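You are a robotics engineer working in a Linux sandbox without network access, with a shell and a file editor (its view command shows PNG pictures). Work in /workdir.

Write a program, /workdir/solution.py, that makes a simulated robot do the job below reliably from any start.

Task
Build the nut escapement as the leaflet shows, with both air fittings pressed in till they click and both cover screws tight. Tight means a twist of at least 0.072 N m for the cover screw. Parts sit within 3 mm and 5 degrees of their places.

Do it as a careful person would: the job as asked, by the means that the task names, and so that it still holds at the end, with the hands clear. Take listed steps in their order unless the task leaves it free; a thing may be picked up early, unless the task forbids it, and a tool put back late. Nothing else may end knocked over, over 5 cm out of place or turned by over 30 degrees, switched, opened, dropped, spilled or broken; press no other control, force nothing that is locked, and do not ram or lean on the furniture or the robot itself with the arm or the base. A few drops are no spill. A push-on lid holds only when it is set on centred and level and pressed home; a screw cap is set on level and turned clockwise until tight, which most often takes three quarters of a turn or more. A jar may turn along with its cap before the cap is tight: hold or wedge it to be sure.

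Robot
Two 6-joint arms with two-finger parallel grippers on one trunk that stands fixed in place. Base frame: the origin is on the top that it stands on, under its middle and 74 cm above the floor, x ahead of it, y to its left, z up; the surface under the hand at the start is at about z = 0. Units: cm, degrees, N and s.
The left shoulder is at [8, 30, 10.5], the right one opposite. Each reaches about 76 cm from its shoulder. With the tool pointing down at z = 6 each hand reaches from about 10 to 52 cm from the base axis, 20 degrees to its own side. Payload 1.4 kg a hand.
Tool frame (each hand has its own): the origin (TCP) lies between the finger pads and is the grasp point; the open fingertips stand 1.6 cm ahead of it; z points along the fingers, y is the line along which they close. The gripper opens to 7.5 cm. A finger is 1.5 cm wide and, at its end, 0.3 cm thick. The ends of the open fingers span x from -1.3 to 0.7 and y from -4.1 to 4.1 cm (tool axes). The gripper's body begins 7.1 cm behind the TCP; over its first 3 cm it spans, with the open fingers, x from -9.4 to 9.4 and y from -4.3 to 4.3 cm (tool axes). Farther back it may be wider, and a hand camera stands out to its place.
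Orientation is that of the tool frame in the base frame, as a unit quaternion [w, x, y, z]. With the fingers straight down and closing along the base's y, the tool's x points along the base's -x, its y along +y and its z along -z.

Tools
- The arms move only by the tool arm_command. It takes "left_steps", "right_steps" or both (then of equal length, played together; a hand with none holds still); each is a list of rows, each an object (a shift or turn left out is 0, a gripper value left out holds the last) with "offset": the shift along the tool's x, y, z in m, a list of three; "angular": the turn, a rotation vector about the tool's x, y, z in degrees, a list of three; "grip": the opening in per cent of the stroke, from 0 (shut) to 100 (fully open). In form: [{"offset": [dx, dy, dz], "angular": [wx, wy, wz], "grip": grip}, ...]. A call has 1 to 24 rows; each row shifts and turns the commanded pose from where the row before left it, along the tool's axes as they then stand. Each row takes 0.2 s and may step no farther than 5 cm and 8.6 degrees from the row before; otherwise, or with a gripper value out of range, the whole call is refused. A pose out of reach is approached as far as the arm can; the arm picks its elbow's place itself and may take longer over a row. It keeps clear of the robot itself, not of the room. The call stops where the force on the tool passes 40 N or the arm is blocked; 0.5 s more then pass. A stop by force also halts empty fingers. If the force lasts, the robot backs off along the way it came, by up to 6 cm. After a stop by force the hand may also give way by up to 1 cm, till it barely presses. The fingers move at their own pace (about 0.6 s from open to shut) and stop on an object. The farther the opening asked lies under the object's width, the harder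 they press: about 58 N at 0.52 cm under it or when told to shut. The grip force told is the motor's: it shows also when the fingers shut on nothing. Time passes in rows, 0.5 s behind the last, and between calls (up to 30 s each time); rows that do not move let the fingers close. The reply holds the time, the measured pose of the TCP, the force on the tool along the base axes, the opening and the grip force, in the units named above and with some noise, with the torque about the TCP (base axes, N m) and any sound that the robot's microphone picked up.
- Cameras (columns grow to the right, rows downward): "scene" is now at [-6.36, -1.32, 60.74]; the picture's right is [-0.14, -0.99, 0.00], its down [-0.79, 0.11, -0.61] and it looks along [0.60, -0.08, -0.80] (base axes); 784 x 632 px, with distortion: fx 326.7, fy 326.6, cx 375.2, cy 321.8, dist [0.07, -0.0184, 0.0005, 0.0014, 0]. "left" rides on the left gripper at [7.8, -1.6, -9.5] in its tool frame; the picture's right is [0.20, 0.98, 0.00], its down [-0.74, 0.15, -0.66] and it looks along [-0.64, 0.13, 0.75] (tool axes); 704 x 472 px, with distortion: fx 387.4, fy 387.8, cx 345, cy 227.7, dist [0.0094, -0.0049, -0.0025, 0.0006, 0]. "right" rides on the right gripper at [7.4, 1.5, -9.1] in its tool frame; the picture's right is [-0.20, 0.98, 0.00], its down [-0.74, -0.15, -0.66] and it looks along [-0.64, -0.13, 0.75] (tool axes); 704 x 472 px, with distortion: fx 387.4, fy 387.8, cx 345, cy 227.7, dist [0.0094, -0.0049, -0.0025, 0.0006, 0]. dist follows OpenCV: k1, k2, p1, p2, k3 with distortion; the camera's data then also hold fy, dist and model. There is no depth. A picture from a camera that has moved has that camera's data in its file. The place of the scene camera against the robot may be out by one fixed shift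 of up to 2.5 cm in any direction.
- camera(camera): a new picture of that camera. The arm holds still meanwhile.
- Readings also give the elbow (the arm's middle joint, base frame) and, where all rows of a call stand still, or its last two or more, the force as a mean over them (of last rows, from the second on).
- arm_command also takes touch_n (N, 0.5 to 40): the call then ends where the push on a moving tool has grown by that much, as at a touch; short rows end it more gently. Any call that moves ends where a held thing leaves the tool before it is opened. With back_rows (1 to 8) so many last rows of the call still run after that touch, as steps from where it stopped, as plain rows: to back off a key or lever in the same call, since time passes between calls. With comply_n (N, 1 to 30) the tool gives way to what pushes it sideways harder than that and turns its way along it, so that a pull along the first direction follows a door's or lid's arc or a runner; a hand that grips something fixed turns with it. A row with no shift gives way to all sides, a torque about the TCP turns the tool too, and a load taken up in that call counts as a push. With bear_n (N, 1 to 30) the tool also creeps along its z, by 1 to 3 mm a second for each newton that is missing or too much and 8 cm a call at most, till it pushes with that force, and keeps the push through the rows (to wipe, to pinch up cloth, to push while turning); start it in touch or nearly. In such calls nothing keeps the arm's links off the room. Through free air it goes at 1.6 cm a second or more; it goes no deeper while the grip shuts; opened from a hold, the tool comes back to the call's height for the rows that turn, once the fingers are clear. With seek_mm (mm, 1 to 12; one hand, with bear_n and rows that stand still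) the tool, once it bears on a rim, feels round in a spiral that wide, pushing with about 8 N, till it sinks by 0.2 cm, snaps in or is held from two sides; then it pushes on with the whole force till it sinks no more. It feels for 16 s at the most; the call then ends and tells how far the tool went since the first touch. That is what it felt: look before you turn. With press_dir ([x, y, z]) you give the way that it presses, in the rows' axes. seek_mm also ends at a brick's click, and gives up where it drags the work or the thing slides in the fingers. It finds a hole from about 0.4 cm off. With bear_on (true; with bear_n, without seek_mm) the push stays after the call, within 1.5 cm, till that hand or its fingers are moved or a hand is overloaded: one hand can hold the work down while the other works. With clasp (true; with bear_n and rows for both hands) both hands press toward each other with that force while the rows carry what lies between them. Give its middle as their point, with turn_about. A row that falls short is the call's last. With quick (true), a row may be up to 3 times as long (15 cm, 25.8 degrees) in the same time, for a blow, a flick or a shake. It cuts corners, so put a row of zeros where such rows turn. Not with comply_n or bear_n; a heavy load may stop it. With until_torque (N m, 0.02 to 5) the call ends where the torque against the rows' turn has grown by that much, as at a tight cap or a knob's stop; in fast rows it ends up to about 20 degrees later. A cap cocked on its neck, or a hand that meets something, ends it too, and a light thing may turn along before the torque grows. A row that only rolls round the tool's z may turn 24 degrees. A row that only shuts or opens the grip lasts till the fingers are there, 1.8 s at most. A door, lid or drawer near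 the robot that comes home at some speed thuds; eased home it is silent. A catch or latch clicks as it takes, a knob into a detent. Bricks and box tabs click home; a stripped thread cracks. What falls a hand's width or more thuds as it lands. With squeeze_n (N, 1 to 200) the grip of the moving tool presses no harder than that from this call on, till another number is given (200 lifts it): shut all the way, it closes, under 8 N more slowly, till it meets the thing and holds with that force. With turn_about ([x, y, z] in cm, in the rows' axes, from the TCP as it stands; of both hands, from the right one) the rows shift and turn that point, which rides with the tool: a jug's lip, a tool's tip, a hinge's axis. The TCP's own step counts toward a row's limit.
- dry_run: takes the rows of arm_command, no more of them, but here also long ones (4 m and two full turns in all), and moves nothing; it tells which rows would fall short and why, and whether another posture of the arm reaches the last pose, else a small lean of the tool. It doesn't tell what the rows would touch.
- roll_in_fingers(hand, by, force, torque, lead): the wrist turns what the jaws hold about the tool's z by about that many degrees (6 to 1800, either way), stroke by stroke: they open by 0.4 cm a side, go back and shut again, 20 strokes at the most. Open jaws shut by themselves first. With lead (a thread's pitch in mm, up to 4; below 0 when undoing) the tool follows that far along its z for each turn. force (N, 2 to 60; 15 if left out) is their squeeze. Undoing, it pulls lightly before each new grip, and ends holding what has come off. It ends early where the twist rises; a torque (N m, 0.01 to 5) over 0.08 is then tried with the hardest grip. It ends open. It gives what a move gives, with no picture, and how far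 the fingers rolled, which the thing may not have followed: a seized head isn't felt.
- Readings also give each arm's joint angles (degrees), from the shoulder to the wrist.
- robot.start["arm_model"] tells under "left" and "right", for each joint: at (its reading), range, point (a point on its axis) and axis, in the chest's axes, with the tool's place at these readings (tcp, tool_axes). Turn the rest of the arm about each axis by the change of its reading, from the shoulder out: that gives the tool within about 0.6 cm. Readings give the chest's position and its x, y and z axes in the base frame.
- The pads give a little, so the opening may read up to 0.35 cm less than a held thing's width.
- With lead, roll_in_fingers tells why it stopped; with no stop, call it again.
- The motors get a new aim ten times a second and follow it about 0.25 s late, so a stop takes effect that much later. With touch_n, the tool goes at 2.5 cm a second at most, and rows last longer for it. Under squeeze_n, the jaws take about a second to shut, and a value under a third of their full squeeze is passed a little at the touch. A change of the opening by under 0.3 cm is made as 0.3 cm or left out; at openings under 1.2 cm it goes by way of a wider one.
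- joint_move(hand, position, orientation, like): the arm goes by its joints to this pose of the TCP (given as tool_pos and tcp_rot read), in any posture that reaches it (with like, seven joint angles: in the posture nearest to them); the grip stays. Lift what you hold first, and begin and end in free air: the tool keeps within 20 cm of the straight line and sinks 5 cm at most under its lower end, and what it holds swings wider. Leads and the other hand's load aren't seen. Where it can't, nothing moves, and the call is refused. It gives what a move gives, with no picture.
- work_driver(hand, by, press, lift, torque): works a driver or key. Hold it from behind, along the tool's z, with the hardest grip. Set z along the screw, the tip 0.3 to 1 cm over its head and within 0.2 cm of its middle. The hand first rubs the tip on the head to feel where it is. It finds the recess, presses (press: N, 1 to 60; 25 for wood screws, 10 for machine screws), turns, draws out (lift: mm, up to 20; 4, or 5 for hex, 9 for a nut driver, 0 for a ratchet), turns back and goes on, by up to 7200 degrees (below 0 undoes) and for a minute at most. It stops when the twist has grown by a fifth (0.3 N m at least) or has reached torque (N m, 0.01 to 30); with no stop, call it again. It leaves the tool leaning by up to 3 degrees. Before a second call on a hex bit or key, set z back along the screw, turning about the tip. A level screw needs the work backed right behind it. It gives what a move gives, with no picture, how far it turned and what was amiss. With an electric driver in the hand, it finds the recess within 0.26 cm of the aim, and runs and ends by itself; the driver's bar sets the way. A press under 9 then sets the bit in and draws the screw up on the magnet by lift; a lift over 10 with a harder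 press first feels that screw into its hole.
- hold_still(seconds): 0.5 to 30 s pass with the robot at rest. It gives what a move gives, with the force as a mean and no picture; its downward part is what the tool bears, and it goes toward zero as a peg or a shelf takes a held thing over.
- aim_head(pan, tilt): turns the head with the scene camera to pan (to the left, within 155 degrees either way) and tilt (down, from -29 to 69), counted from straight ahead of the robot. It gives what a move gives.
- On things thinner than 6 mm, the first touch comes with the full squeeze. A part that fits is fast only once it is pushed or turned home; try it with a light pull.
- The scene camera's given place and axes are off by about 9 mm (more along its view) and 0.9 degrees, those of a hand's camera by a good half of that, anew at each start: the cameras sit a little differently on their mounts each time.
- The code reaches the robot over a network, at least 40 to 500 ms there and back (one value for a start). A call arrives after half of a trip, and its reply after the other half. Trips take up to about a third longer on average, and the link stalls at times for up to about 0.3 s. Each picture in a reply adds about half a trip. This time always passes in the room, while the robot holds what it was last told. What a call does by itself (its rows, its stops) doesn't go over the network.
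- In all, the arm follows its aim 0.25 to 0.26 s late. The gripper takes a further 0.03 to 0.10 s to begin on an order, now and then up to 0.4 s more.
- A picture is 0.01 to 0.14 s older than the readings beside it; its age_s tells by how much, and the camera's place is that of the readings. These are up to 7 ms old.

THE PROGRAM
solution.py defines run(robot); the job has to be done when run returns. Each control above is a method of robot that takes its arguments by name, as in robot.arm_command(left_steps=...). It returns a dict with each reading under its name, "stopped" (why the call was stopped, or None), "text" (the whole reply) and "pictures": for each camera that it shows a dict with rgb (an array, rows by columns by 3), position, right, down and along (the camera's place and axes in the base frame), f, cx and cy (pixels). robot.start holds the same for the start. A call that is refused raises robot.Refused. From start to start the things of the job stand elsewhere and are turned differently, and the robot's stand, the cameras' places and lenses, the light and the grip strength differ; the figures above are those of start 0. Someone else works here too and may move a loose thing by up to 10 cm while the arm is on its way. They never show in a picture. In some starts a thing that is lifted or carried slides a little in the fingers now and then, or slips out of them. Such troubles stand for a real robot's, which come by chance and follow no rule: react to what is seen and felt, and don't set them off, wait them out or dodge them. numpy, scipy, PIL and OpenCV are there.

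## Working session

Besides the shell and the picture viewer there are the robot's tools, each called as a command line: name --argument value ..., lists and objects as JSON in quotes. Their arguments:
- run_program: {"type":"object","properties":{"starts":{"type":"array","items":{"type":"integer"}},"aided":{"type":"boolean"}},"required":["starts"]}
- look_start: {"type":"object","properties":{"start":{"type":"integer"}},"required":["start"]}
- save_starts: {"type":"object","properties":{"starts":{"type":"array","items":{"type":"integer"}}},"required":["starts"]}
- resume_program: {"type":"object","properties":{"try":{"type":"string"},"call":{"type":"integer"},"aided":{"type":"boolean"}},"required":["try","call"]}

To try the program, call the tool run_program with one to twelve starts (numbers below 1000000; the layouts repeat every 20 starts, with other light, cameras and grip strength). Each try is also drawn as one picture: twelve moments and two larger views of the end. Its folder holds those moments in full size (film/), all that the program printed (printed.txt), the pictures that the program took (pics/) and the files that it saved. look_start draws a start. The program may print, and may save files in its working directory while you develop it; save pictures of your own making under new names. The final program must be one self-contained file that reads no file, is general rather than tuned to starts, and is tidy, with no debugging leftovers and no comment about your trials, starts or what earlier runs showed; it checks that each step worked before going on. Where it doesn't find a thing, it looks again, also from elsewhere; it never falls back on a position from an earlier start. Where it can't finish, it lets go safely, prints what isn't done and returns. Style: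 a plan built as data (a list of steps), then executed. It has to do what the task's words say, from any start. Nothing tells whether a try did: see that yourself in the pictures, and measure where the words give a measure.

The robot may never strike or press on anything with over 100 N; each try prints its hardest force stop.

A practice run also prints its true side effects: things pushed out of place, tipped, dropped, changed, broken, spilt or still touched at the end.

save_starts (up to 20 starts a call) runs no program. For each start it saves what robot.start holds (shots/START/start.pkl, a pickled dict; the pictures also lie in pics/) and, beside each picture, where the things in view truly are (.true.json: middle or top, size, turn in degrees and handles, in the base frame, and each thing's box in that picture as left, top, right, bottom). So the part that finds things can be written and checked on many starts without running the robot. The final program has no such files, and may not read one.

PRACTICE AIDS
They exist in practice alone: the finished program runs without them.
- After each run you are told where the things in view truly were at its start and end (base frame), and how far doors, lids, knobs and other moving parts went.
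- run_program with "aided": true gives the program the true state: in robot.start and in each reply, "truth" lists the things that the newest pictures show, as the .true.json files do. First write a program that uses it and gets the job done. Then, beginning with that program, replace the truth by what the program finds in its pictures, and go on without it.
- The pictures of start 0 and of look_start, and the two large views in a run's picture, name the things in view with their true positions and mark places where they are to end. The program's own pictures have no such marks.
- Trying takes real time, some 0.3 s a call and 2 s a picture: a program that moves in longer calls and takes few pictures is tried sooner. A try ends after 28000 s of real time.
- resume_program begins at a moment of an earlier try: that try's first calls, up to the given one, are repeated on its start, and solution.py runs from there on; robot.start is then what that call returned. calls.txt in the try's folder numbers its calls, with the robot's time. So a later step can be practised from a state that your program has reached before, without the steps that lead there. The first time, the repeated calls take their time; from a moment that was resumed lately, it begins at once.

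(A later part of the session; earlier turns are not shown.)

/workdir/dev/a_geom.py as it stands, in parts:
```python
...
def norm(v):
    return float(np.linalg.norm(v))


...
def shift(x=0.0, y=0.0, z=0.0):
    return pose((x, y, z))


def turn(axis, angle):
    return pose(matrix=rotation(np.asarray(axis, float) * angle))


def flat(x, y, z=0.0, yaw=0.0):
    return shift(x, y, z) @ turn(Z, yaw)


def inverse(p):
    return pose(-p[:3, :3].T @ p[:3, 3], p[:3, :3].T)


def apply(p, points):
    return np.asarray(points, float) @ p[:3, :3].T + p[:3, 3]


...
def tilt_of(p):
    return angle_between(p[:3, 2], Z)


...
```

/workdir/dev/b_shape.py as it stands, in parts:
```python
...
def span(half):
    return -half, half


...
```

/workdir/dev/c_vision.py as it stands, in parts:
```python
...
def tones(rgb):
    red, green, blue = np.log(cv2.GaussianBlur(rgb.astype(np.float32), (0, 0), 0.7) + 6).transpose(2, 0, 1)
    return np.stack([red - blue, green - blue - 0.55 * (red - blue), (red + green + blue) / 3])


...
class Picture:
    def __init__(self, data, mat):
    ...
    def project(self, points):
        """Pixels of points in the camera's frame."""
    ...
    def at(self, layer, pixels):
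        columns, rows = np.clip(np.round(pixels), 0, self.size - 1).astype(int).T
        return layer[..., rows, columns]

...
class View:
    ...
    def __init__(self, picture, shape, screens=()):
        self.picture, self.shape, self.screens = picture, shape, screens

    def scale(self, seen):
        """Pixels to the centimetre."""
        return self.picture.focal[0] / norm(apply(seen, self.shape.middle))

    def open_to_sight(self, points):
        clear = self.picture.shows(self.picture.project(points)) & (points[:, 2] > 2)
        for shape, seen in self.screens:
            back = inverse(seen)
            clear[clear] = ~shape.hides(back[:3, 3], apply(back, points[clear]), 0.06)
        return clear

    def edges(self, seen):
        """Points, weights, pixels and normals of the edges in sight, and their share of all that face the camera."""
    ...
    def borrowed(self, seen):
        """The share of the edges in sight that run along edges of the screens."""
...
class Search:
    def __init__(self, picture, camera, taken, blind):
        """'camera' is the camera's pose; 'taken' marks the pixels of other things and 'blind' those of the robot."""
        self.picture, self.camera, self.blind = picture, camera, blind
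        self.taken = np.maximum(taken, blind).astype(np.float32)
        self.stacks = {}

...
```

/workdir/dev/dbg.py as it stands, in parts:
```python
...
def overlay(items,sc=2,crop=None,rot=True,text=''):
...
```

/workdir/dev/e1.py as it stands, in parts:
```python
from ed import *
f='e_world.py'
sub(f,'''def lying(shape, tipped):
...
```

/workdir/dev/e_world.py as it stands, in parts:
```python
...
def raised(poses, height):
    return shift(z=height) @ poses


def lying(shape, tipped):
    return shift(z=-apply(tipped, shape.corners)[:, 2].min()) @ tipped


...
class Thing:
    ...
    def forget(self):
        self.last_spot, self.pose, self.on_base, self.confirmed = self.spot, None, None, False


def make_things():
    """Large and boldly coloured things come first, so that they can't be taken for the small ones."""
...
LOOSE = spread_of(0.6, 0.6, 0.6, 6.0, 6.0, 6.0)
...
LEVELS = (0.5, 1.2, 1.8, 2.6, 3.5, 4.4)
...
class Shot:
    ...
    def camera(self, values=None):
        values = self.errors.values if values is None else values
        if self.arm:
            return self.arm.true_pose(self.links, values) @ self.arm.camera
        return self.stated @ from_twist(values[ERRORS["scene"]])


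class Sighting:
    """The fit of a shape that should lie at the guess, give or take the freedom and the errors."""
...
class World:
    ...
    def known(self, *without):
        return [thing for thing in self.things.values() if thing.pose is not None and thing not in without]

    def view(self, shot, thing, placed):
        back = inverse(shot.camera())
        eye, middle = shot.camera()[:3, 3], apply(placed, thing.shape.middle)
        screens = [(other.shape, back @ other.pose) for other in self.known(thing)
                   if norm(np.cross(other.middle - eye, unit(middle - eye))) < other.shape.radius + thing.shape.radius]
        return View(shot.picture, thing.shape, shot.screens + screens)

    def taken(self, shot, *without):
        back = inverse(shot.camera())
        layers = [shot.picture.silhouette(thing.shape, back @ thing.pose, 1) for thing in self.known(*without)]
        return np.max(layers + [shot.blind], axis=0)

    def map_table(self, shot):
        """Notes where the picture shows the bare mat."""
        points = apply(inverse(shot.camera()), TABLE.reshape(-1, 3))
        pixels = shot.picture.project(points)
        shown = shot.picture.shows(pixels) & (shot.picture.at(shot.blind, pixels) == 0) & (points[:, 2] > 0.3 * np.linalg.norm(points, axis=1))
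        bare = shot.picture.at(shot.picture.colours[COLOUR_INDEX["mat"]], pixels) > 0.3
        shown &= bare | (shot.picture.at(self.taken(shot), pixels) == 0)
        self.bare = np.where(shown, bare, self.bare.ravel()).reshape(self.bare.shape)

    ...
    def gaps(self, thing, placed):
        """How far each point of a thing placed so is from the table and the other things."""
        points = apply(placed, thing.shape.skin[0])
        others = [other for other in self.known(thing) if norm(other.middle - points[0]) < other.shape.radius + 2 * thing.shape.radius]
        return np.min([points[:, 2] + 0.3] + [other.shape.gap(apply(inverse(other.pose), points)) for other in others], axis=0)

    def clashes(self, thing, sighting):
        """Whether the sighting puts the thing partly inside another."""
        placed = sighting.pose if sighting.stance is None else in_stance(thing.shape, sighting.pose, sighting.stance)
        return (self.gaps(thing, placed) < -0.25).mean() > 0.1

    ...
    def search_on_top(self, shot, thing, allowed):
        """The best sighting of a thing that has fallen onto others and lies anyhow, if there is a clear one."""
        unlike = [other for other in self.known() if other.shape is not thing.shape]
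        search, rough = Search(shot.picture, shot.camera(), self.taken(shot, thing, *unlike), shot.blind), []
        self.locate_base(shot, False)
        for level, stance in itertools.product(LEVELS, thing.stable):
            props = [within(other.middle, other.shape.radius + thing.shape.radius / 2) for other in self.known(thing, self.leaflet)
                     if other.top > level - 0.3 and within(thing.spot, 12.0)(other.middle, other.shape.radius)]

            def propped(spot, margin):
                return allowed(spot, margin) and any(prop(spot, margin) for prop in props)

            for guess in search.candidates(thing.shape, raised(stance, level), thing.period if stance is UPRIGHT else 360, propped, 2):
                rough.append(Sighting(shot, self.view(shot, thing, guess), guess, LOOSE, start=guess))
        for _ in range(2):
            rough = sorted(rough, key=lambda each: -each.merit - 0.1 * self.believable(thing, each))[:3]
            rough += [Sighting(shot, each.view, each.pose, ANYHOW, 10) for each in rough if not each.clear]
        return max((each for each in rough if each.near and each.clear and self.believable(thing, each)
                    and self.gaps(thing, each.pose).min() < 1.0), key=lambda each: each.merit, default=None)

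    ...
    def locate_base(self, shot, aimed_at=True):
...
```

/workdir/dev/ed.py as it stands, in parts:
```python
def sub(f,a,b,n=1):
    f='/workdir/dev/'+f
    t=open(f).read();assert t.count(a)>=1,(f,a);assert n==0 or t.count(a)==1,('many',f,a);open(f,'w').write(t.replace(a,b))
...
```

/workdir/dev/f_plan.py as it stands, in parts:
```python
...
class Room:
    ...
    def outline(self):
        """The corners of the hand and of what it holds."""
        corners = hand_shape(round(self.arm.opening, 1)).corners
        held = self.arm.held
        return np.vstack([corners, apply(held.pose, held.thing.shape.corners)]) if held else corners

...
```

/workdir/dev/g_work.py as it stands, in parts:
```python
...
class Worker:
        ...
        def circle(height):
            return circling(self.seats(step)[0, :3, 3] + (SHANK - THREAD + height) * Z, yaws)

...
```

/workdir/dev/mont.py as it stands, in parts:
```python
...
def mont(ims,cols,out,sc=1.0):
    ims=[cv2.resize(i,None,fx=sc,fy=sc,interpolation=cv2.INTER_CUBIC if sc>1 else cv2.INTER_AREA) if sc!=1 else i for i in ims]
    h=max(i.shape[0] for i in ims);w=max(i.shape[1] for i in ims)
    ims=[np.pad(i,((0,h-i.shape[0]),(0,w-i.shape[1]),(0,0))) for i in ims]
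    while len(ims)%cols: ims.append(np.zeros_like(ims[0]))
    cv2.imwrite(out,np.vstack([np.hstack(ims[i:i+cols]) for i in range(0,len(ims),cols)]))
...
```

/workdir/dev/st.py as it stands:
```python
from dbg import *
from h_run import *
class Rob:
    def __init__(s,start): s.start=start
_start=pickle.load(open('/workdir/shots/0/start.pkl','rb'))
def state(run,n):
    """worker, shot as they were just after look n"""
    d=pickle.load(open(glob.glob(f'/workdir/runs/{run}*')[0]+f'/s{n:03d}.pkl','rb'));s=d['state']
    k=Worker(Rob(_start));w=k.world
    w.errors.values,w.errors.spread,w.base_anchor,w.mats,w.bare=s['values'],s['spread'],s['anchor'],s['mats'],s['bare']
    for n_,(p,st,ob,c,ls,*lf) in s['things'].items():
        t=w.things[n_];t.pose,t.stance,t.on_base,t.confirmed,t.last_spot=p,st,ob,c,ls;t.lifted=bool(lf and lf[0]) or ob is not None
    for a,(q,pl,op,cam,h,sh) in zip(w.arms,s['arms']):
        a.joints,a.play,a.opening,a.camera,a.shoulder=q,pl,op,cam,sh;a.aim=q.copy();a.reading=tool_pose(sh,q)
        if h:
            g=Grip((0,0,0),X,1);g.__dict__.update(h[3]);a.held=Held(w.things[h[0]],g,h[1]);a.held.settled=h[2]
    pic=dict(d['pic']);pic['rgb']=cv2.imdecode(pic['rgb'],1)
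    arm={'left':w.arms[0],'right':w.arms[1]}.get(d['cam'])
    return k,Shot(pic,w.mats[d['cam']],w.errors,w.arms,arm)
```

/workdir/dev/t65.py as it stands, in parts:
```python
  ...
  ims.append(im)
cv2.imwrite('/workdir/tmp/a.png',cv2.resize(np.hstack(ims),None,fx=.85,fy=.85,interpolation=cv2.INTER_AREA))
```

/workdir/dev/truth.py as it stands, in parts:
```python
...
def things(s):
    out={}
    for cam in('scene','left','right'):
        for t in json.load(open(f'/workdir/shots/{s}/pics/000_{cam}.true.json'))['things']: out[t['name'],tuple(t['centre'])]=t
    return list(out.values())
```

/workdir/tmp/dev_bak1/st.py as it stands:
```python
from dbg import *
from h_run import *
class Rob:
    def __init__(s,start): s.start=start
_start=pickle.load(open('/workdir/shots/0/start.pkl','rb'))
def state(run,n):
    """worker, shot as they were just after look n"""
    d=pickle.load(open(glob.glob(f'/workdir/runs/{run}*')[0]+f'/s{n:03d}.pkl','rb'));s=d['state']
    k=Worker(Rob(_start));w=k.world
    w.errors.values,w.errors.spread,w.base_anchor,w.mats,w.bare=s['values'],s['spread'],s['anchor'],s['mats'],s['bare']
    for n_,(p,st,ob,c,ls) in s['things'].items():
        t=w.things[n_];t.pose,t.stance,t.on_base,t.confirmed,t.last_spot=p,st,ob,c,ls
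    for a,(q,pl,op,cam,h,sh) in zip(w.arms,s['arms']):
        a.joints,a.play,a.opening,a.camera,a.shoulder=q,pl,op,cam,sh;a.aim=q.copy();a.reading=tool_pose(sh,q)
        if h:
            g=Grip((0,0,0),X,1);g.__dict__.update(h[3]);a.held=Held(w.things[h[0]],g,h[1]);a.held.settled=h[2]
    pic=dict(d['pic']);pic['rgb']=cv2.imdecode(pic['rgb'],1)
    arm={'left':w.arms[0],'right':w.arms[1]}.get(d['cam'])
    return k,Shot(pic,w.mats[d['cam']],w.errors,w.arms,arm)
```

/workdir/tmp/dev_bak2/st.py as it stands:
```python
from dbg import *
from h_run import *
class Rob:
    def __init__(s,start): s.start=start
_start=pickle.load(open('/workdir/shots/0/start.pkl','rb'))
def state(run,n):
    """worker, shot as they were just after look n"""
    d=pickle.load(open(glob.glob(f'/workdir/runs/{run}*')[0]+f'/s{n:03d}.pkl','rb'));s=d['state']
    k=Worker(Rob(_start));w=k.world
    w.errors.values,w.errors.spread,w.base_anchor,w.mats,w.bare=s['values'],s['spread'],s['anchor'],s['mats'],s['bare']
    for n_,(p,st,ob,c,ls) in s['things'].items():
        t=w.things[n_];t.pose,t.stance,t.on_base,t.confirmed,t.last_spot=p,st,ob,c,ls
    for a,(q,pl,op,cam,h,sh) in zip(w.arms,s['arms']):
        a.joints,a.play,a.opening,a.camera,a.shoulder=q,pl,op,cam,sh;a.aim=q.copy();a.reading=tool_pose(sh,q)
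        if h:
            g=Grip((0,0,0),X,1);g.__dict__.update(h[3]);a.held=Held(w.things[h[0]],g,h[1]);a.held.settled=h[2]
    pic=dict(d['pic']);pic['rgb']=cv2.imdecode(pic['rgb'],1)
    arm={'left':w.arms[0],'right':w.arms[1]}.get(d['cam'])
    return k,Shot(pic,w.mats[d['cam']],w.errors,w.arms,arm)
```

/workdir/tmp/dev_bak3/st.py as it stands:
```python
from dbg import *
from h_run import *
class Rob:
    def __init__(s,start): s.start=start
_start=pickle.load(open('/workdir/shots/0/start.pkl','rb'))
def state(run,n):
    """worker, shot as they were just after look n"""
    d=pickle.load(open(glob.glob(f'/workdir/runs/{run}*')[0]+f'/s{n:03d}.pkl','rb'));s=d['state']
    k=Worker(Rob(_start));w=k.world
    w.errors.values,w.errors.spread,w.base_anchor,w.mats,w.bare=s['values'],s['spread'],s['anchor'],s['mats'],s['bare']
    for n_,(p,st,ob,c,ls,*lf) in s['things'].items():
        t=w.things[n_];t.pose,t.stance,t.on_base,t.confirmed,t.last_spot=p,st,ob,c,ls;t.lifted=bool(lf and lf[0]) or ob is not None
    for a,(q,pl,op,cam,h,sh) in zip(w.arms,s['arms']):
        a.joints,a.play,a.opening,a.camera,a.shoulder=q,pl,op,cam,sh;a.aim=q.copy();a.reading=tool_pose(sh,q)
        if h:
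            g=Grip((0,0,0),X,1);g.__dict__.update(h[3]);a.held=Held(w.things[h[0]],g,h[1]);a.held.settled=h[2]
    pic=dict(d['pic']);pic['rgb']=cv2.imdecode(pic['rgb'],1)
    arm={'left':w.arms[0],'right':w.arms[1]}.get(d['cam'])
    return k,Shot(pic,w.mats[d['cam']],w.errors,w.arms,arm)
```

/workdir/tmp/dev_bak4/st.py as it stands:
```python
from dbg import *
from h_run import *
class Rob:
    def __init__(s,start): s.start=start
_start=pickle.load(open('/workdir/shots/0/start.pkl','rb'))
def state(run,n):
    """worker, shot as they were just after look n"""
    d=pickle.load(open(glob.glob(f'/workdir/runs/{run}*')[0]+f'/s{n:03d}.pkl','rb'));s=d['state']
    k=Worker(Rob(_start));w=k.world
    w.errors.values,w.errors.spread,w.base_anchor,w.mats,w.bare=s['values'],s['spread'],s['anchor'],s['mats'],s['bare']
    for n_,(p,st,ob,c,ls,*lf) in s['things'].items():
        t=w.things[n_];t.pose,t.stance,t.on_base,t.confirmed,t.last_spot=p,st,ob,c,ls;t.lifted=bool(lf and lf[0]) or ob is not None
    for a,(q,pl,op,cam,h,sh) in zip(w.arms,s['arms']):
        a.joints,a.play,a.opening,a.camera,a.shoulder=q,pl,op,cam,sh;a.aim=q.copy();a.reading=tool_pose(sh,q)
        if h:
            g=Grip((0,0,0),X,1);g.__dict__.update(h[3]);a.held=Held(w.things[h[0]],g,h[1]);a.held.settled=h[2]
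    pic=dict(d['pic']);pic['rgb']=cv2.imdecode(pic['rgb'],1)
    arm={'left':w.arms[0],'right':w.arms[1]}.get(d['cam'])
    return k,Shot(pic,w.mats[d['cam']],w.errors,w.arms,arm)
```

```bash
cd /workdir/dev; cat > t72.py <<'E'
from st import *
import sys,e_world
run=sys.argv[1];name=sys.argv[2].replace('1','first ').replace('2','second ');ims=[]
for n in map(int,sys.argv[3].split(',')):
    k,sh=state(run,n);w=k.world;th=w.things[name];t0=time.time();th.lifted=True;th.forget()
    if len(sys.argv)>4: th.last_spot=np.array([*map(float,sys.argv[4].split(',')),0])
    log=[];oi=Sighting.__init__
    def init(s,*a,**kw): oi(s,*a,**kw);log.append(s) if s.view.shape is th.shape else 0
    Sighting.__init__=init
    r=w.search_on_top(sh,th,w.on_table);Sighting.__init__=oi
    print(n,'result',r is not None,len(log),'%.0fs'%(time.time()-t0))
    log.sort(key=lambda s:-s.merit)
    for s in log[:3]: print('  ',apply(s.pose,th.shape.middle).round(1),'tilt %.0f sup %.2f in %.2f out %.2f pal %.2f vis %.2f bor %.2f'%(tilt_of(s.pose),s.match.support,s.inner,s.outer,s.palest,s.match.in_sight,s.view.borrowed(s.match.seen)),s.good,s.clear,'clash',w.clashes(th,s),'gap %.2f'%w.gaps(th,s.pose).min())
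    s=r or log[0];ims.append(overlay([(s.view,s.match.seen)],2,250,text=str(n)))
mont(ims,min(len(ims),4),'/workdir/tmp/a.png',1)
E
python3 t72.py 029_start54 2screw 96,97,98; python3 t72.py 029_start60 cover 67,70,73
```

```text
96 result False 16 4s
   [31.1 26.2  4.6] tilt 91 sup 0.75 in 0.91 out 0.93 pal 0.91 vis 0.92 bor 0.42 True True clash False gap -0.24
   [27.4 27.3  5.5] tilt 72 sup 0.51 in 0.92 out 0.95 pal 0.92 vis 1.00 bor 0.31 False False clash False gap 0.25
   [27.4 27.3  5.5] tilt 72 sup 0.51 in 0.92 out 0.95 pal 0.92 vis 1.00 bor 0.31 False False clash False gap 0.25
97 result False 14 5s
   [44.4 19.9  2.9] tilt 84 sup 0.76 in 0.84 out 0.85 pal 0.84 vis 0.92 bor 0.00 True True clash False gap 0.70
   [46.2 19.7  1.6] tilt 88 sup 0.92 in 0.98 out 0.90 pal 0.98 vis 0.29 bor 0.50 False False clash False gap -0.27
   [44.1 19.9  3.2] tilt 95 sup 0.72 in 0.82 out 0.96 pal 0.82 vis 0.94 bor 0.12 True True clash False gap 0.97
98 result False 18 4s
   [27.4 27.3  5.2] tilt 84 sup 0.50 in 0.90 out 0.93 pal 0.90 vis 1.00 bor 0.31 False False clash False gap 0.26
   [27.4 27.3  5.2] tilt 84 sup 0.50 in 0.90 out 0.93 pal 0.90 vis 1.00 bor 0.31 False False clash False gap 0.26
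   [27.1 27.5  4.7] tilt 93 sup 0.51 in 0.93 out 0.80 pal 0.93 vis 0.97 bor 0.29 False False clash False gap -0.10
67 result False 18 9s
   [28.9 -5.6  3.6] tilt 5 sup 0.67 in 0.75 out 0.94 pal 0.19 vis 0.44 bor 0.53 False False clash False gap -0.28
   [29.  -5.6  3.4] tilt 15 sup 0.67 in 0.69 out 0.96 pal 0.19 vis 0.49 bor 0.38 False False clash True gap -0.47
   [28.9 -5.6  3.6] tilt 3 sup 0.64 in 0.70 out 0.95 pal 0.16 vis 0.44 bor 0.40 False False clash False gap -0.26
70 result False 18 9s
   [28.8 -5.5  3.7] tilt 5 sup 0.78 in 0.42 out 0.94 pal 0.25 vis 0.42 bor 0.86 False False clash True gap -0.47
   [28.8 -5.5  3.7] tilt 5 sup 0.78 in 0.41 out 0.94 pal 0.25 vis 0.42 bor 0.86 False False clash True gap -0.46
   [28.8 -5.5  3.7] tilt 5 sup 0.79 in 0.41 out 0.89 pal 0.25 vis 0.42 bor 0.86 False False clash True gap -0.46
73 result False 18 10s
   [28.8 -5.4  4.1] tilt 2 sup 0.72 in 0.28 out 0.88 pal 0.28 vis 0.81 bor 0.52 False False clash True gap -0.47
   [28.8 -5.4  4.1] tilt 2 sup 0.72 in 0.28 out 0.88 pal 0.28 vis 0.81 bor 0.52 False False clash True gap -0.47
   [28.8 -5.4  4.1] tilt 2 sup 0.72 in 0.28 out 0.88 pal 0.28 vis 0.81 bor 0.52 False False clash True gap -0.47
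```

View /workdir/tmp/a.png

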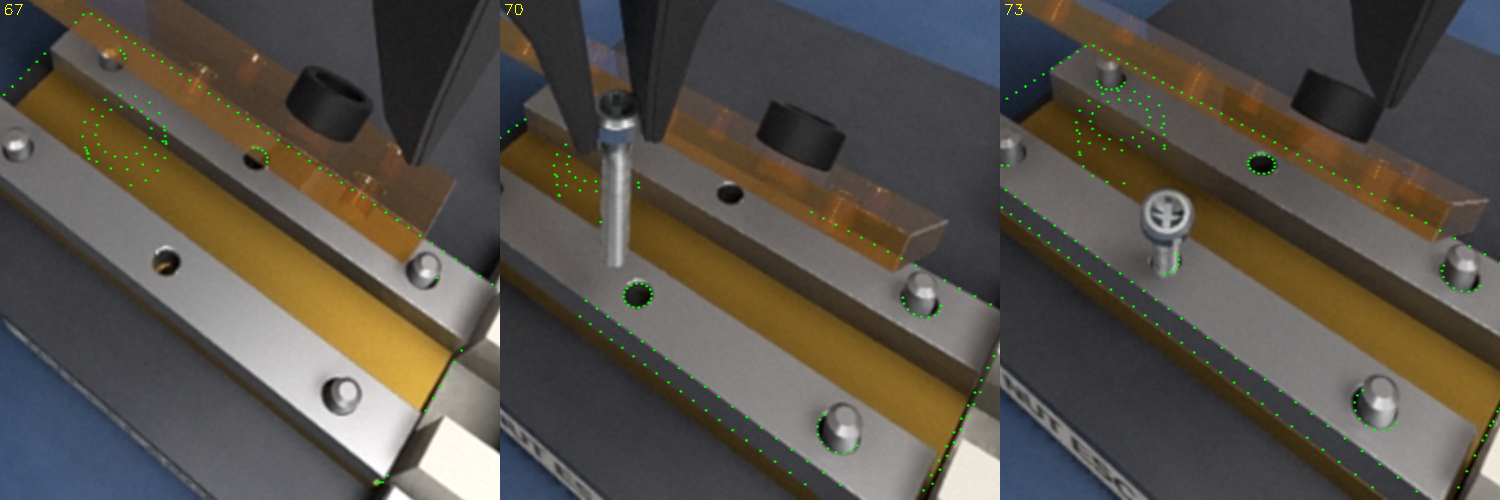

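```bash
cd /workdir/dev; cat ed.py; python3 - <<'E'
from ed import *
sub('e_world.py','''        unlike = [other for other in self.known() if other.shape is not thing.shape]
        search, rough = Search(shot.picture, shot.camera(), self.taken(shot, thing, *unlike), shot.blind), []
        self.locate_base(shot, False)
        for level, stance in itertools.product(LEVELS, thing.stable):
''','''        self.locate_base(shot, False)
        unlike = [other for other in self.known() if other.shape is not thing.shape]
        search, rough = Search(shot.picture, shot.camera(), self.taken(shot, thing, *unlike), shot.blind, self.outlines(shot, thing)), []
        rolled = [lying(thing.shape, turn(X, angle)) for angle in span(35)[:thing.period // 180] if thing.shape.radius > 5.8]
        for level, stance in [*itertools.product(LEVELS, thing.stable), *itertools.product((0.0, 1.8), rolled)]:
''')
sub('e_world.py','''    def map_table(self, shot):''','''    def outlines(self, shot, thing):
        """Marks the edges of the other things."""
        back, layer = inverse(shot.camera()), np.zeros_like(shot.blind)
        for other in self.known(thing):
            view = self.view(shot, other, other.pose, thing)
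            for pixel in view.edges(back @ other.pose)[2]:
                cv2.circle(layer, np.round(pixel).astype(int).tolist(), 1 + round(0.12 * view.scale(back @ other.pose)), 1, -1)
        return layer

    def map_table(self, shot):''')
sub('e_world.py','''    def view(self, shot, thing, placed):''','''    def view(self, shot, thing, placed, *without):''')
sub('e_world.py','''for other in self.known(thing)
                   if norm(np.cross''','''for other in self.known(thing, *without)
                   if norm(np.cross''')
sub('c_vision.py','''    def __init__(self, picture, camera, taken, blind):
        """'camera' is the camera's pose; 'taken' marks the pixels of other things and 'blind' those of the robot."""
        self.picture, self.camera, self.blind = picture, camera, blind
''','''    def __init__(self, picture, camera, taken, blind, outlines=0):
        """'camera' is the camera's pose; 'taken' marks the pixels of other things, 'blind' those of the robot and
        'outlines' edges that don't count."""
        self.picture, self.camera, self.blind = picture, camera, blind | outlines
''')
E
python3 - <<'E'
import sys;sys.path.insert(0,'/workdir/dev')
from e_world import *
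print({n:round(t.shape.radius,1) for n,t in make_things().items()})
E
python3 t72.py 029_start54 2screw 96,97,98; python3 t72.py 029_start60 cover 67,70,73
```

```text
def sub(f,a,b,n=1):
    f='/workdir/dev/'+f
    t=open(f).read();assert t.count(a)>=1,(f,a);assert n==0 or t.count(a)==1,('many',f,a);open(f,'w').write(t.replace(a,b))
def cut(f,a,b,new):
    """replace from a up to (not incl.) b"""
    f='/workdir/dev/'+f
    t=open(f).read();assert t.count(a)==1,(t.count(a),a);i=t.index(a);j=t.index(b,i+1) if b else len(t);open(f,'w').write(t[:i]+new+t[j:])
{'base': 12.6, 'leaflet': 26.5, 'guide': 3.3, 'driver': 10.1, 'plate': 6.5, 'stand': 7.4, 'holder': 5.1, 'first rail': 6.1, 'second rail': 6.1, 'cover': 6.5, 'plate rest': 8.3, 'cover rest': 4.6, 'shuttle': 3.8, 'cylinder': 4.1, 'sensor': 2.6, 'first fitting': 1.5, 'second fitting': 1.5, 'first screw': 1.9, 'second screw': 1.9}
96 result False 18 5s
   [31.1 26.3  4.4] tilt 84 sup 0.59 in 0.83 out 0.90 pal 0.83 vis 0.69 bor 0.38 False False clash True gap -0.38
   [31.3 26.3  4.4] tilt 85 sup 0.59 in 0.76 out 0.84 pal 0.76 vis 0.42 bor 0.38 False False clash True gap -0.38
   [31.3 26.3  4.4] tilt 85 sup 0.59 in 0.76 out 0.84 pal 0.76 vis 0.42 bor 0.38 False False clash True gap -0.38
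97 result False 14 5s
   [44.4 19.9  2.9] tilt 84 sup 0.76 in 0.84 out 0.85 pal 0.84 vis 0.92 bor 0.00 True True clash False gap 0.70
   [46.2 19.7  1.6] tilt 88 sup 0.92 in 0.98 out 0.90 pal 0.98 vis 0.29 bor 0.50 False False clash False gap -0.27
   [44.1 19.9  3.2] tilt 95 sup 0.72 in 0.82 out 0.96 pal 0.82 vis 0.94 bor 0.12 True True clash False gap 0.97
98 result False 17 5s
   [31.2 26.4  4.4] tilt 96 sup 0.71 in 0.94 out 0.96 pal 0.94 vis 0.85 bor 0.37 True True clash True gap -0.38
   [31.2 26.4  4.4] tilt 96 sup 0.71 in 0.94 out 0.96 pal 0.94 vis 0.85 bor 0.37 True True clash True gap -0.38
   [31.4 26.1  5. ] tilt 95 sup 0.65 in 0.80 out 0.90 pal 0.80 vis 0.88 bor 0.45 True False clash False gap -0.03
67 result False 26 14s
   [31.9 -5.1  3. ] tilt 64 sup 0.81 in 0.48 out 0.73 pal 0.05 vis 0.84 bor 0.20 False False clash True gap -0.88
   [31.6 -5.3  3.6] tilt 64 sup 0.76 in 0.47 out 0.67 pal 0.04 vis 0.96 bor 0.20 False False clash True gap -0.87
   [29.1 -5.6  3. ] tilt 28 sup 0.71 in 0.60 out 0.92 pal 0.11 vis 0.44 bor 0.30 False False clash True gap -0.88
70 result False 26 15s
   [53.3 -5.4  1.7] tilt 27 sup 0.89 in 0.07 out 0.98 pal 0.00 vis 0.89 bor 0.15 False False clash False gap -0.57
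   [52.2 -5.9  2.3] tilt 27 sup 0.89 in 0.06 out 0.98 pal 0.00 vis 0.86 bor 0.18 False False clash False gap -0.48
   [28.8 -5.5  3.7] tilt 5 sup 0.78 in 0.42 out 0.94 pal 0.25 vis 0.42 bor 0.86 False False clash True gap -0.47
73 result False 26 15s
   [33.5 -4.9  1.9] tilt 41 sup 0.63 in 0.74 out 0.85 pal 0.50 vis 0.31 bor 0.14 True False clash True gap -0.90
   [28.7 -5.5  3.9] tilt 46 sup 0.52 in 0.66 out 0.81 pal 0.36 vis 0.67 bor 0.32 False False clash False gap -0.45
   [30.9 -5.5  3.2] tilt 4 sup 0.50 in 0.60 out 0.92 pal 0.40 vis 0.75 bor 0.06 False False clash True gap -0.47
```

```bash
cd /workdir/dev; cat > t73.py <<'E'
from st import *
ims=[]
for n in (67,70,73):
    k,sh=state('029_start60',n);w=k.world;th=w.things['cover'];th.forget();w.locate_base(sh);R=[]
    for ang in (20,30,40,50):
      for x in (33.5,34.2):
       for y in (-4.5,-3.5):
        st=raised(lying(th.shape,turn(X,-ang)),1.8);g=flat(x,y,yaw=-90)@shift(*-apply(st,th.shape.middle)[:2])@st
        R.append(Sighting(sh,w.view(sh,th,g),g,LOOSE,start=g))
    R.sort(key=lambda s:-s.merit)
    for s in R[:2]: print(n,apply(s.pose,th.shape.middle).round(1),'tilt %.0f sup %.2f in %.2f out %.2f pal %.2f vis %.2f bor %.2f'%(tilt_of(s.pose),s.match.support,s.inner,s.outer,s.palest,s.match.in_sight,s.view.borrowed(s.match.seen)),s.good,s.clear,'clash',w.clashes(th,s),'gap %.2f'%w.gaps(th,s.pose).min())
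    s=R[0];ims.append(overlay([(s.view,s.match.seen)],2,280,text=str(n)))
mont(ims,3,'/workdir/tmp/a.png',1)
E
python3 t73.py
```

```text
67 [32.3 -3.7  4.1] tilt 43 sup 0.86 in 0.25 out 0.91 pal 0.19 vis 0.93 bor 0.01 False False clash False gap 0.06
67 [32.4 -3.7  4. ] tilt 43 sup 0.85 in 0.25 out 0.92 pal 0.19 vis 0.93 bor 0.01 False False clash False gap -0.01
70 [32.3 -3.7  4.1] tilt 42 sup 0.81 in 0.22 out 0.87 pal 0.10 vis 0.63 bor 0.01 False False clash False gap 0.09
70 [32.3 -3.7  4.1] tilt 42 sup 0.80 in 0.22 out 0.87 pal 0.10 vis 0.60 bor 0.01 False False clash False gap 0.08
73 [32.3 -3.7  4.1] tilt 42 sup 0.85 in 0.18 out 0.97 pal 0.13 vis 0.82 bor 0.00 False False clash False gap 0.06
73 [32.3 -3.7  4.1] tilt 42 sup 0.84 in 0.18 out 0.97 pal 0.13 vis 0.82 bor 0.00 False False clash False gap 0.05
```

View /workdir/tmp/a.png

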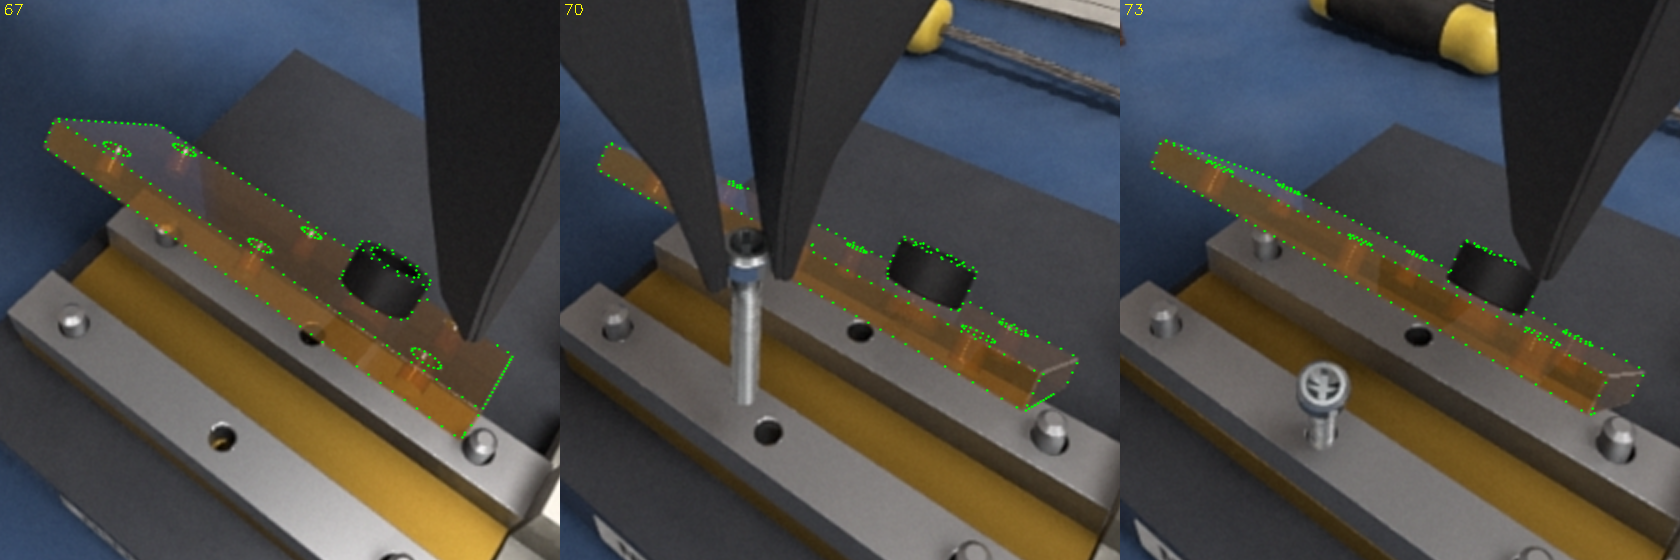

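```bash
cd /workdir/dev; cat >> t73.py <<'E'
    
for n in (67,73):
    k,sh=state('029_start60',n);w=k.world;th=w.things['cover'];th.forget();w.locate_base(sh)
    st=raised(lying(th.shape,turn(X,-40)),1.8);g=flat(33.5,-3.5,yaw=-90)@shift(*-apply(st,th.shape.middle)[:2])@st
    s=max([Sighting(sh,w.view(sh,th,g),shift(x)@g,LOOSE,start=shift(x)@g) for x in (-1,-.5,0,.7)],key=lambda s:s.match.support)
    o=s.view.shape.outline(inverse(s.match.seen)[:3,3]);P=apply(s.match.seen,o[1]);cl=s.view.open_to_sight(P)&(o[2]=='amber')
    t=sh.picture.at(tones(sh.picture.rgb),sh.picture.project(P))-sh.picture.mat[:,None]
    print(s.match.support,np.percentile(t[:,cl],[5,25,50,75,95],axis=1).T)
E
python3 t73.py | tail -n 6; head -n 30 t53.py; head -n 20 t54.py
```

```text
0.8669434453662245 [[ 0.42  0.74  0.98  1.08  1.41]
 [-0.09 -0.05 -0.02 -0.01  0.07]
 [-0.59 -0.49 -0.44 -0.33 -0.25]]
0.8513263780891641 [[ 0.27  0.62  0.77  0.96  1.34]
 [-0.08 -0.05 -0.04 -0.03  0.05]
 [-0.52 -0.4  -0.35 -0.28 -0.16]]
# replay the looks up to the plate step with the new world; list sightings with truth
from st import *
from truth import things
from mock import tname
import sys,re
out=[]
for run in sys.argv[1].split(','):
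    d=glob.glob(f'/workdir/runs/025_start{run}')[0];T=things(int(run)%20);L=open(d+'/log.txt').read()
    ns=sorted({int(m) for m in re.findall(r'#(\d+)   seen (?!leaf)',L)});last=int(re.search(r'#(\d+) (CLOSE_ON|SETBACK)',L).group(1))
    sc=[n for n in range(1,12) if pickle.load(open(d+f'/s{n:03d}.pkl','rb'))['cam']=='scene'][-1]
    k0,sh0=state('025_start'+run,sc);k1,_=state('025_start'+run,ns[0]+1);w=k1.world
    for t in w.known(w.base): t.pose=None
    sh0.errors=w.errors;oa=w.accept;acc=[];w.accept=lambda t,s:(acc.append((t,s)),oa(t,s))
    w.find(sh0,w.missing());print(run,'scene missing',[t.name for t in w.missing()])
    for n in range(ns[0]+1,last+1):
        k,sh=state('025_start'+run,n)
        if sh.arm and n in ns:
            w.errors.values,w.errors.spread=k.world.errors.values,k.world.errors.spread;sh.errors=sh.arm.errors=w.errors
            w.review(sh,None)
    print(run,'then missing',[t.name for t in w.missing()])
    for t,s in acc:
        c=apply(s.pose,t.shape.middle);e=min([norm((c-x['centre'])[:2]) for x in T if x['name']==tname(t.name)] or [-1])
        out.append((run,0,bool(s.shot.arm),t.name.split()[-1],e,s.view.scale(s.match.seen),s.match.support,s.inner,s.outer,s.palest,s.match.in_sight,s.view.borrowed(s.match.seen),s.stance is None,c))
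pickle.dump(out,open(f'/workdir/tmp/s53_{sys.argv[1][:2]}.pkl','wb'))
import pickle,numpy as np
np.set_printoptions(suppress=True,precision=2,linewidth=200)
o=sum([pickle.load(open(f'/workdir/tmp/s53_{k}.pkl','rb')) for k in(40,52)],[])
print(len(o))
for r in o:
    if r[4]>2.5 or r[4]<0: print('FALSE' if r[4]>0 else '?',r[0],r[2:4],np.array(r[4:12]),r[12],r[13].round())
for nm in('fitting','sensor','cylinder','cover'):
  for arm in(False,True):
    a=np.array([(r[5],r[9]) for r in o if r[3]==nm and r[2]==arm and 0<=r[4]<2.5 and r[5]<11])
    if len(a): print(nm,arm,len(a),np.sort(a[:,1])[:8])
```

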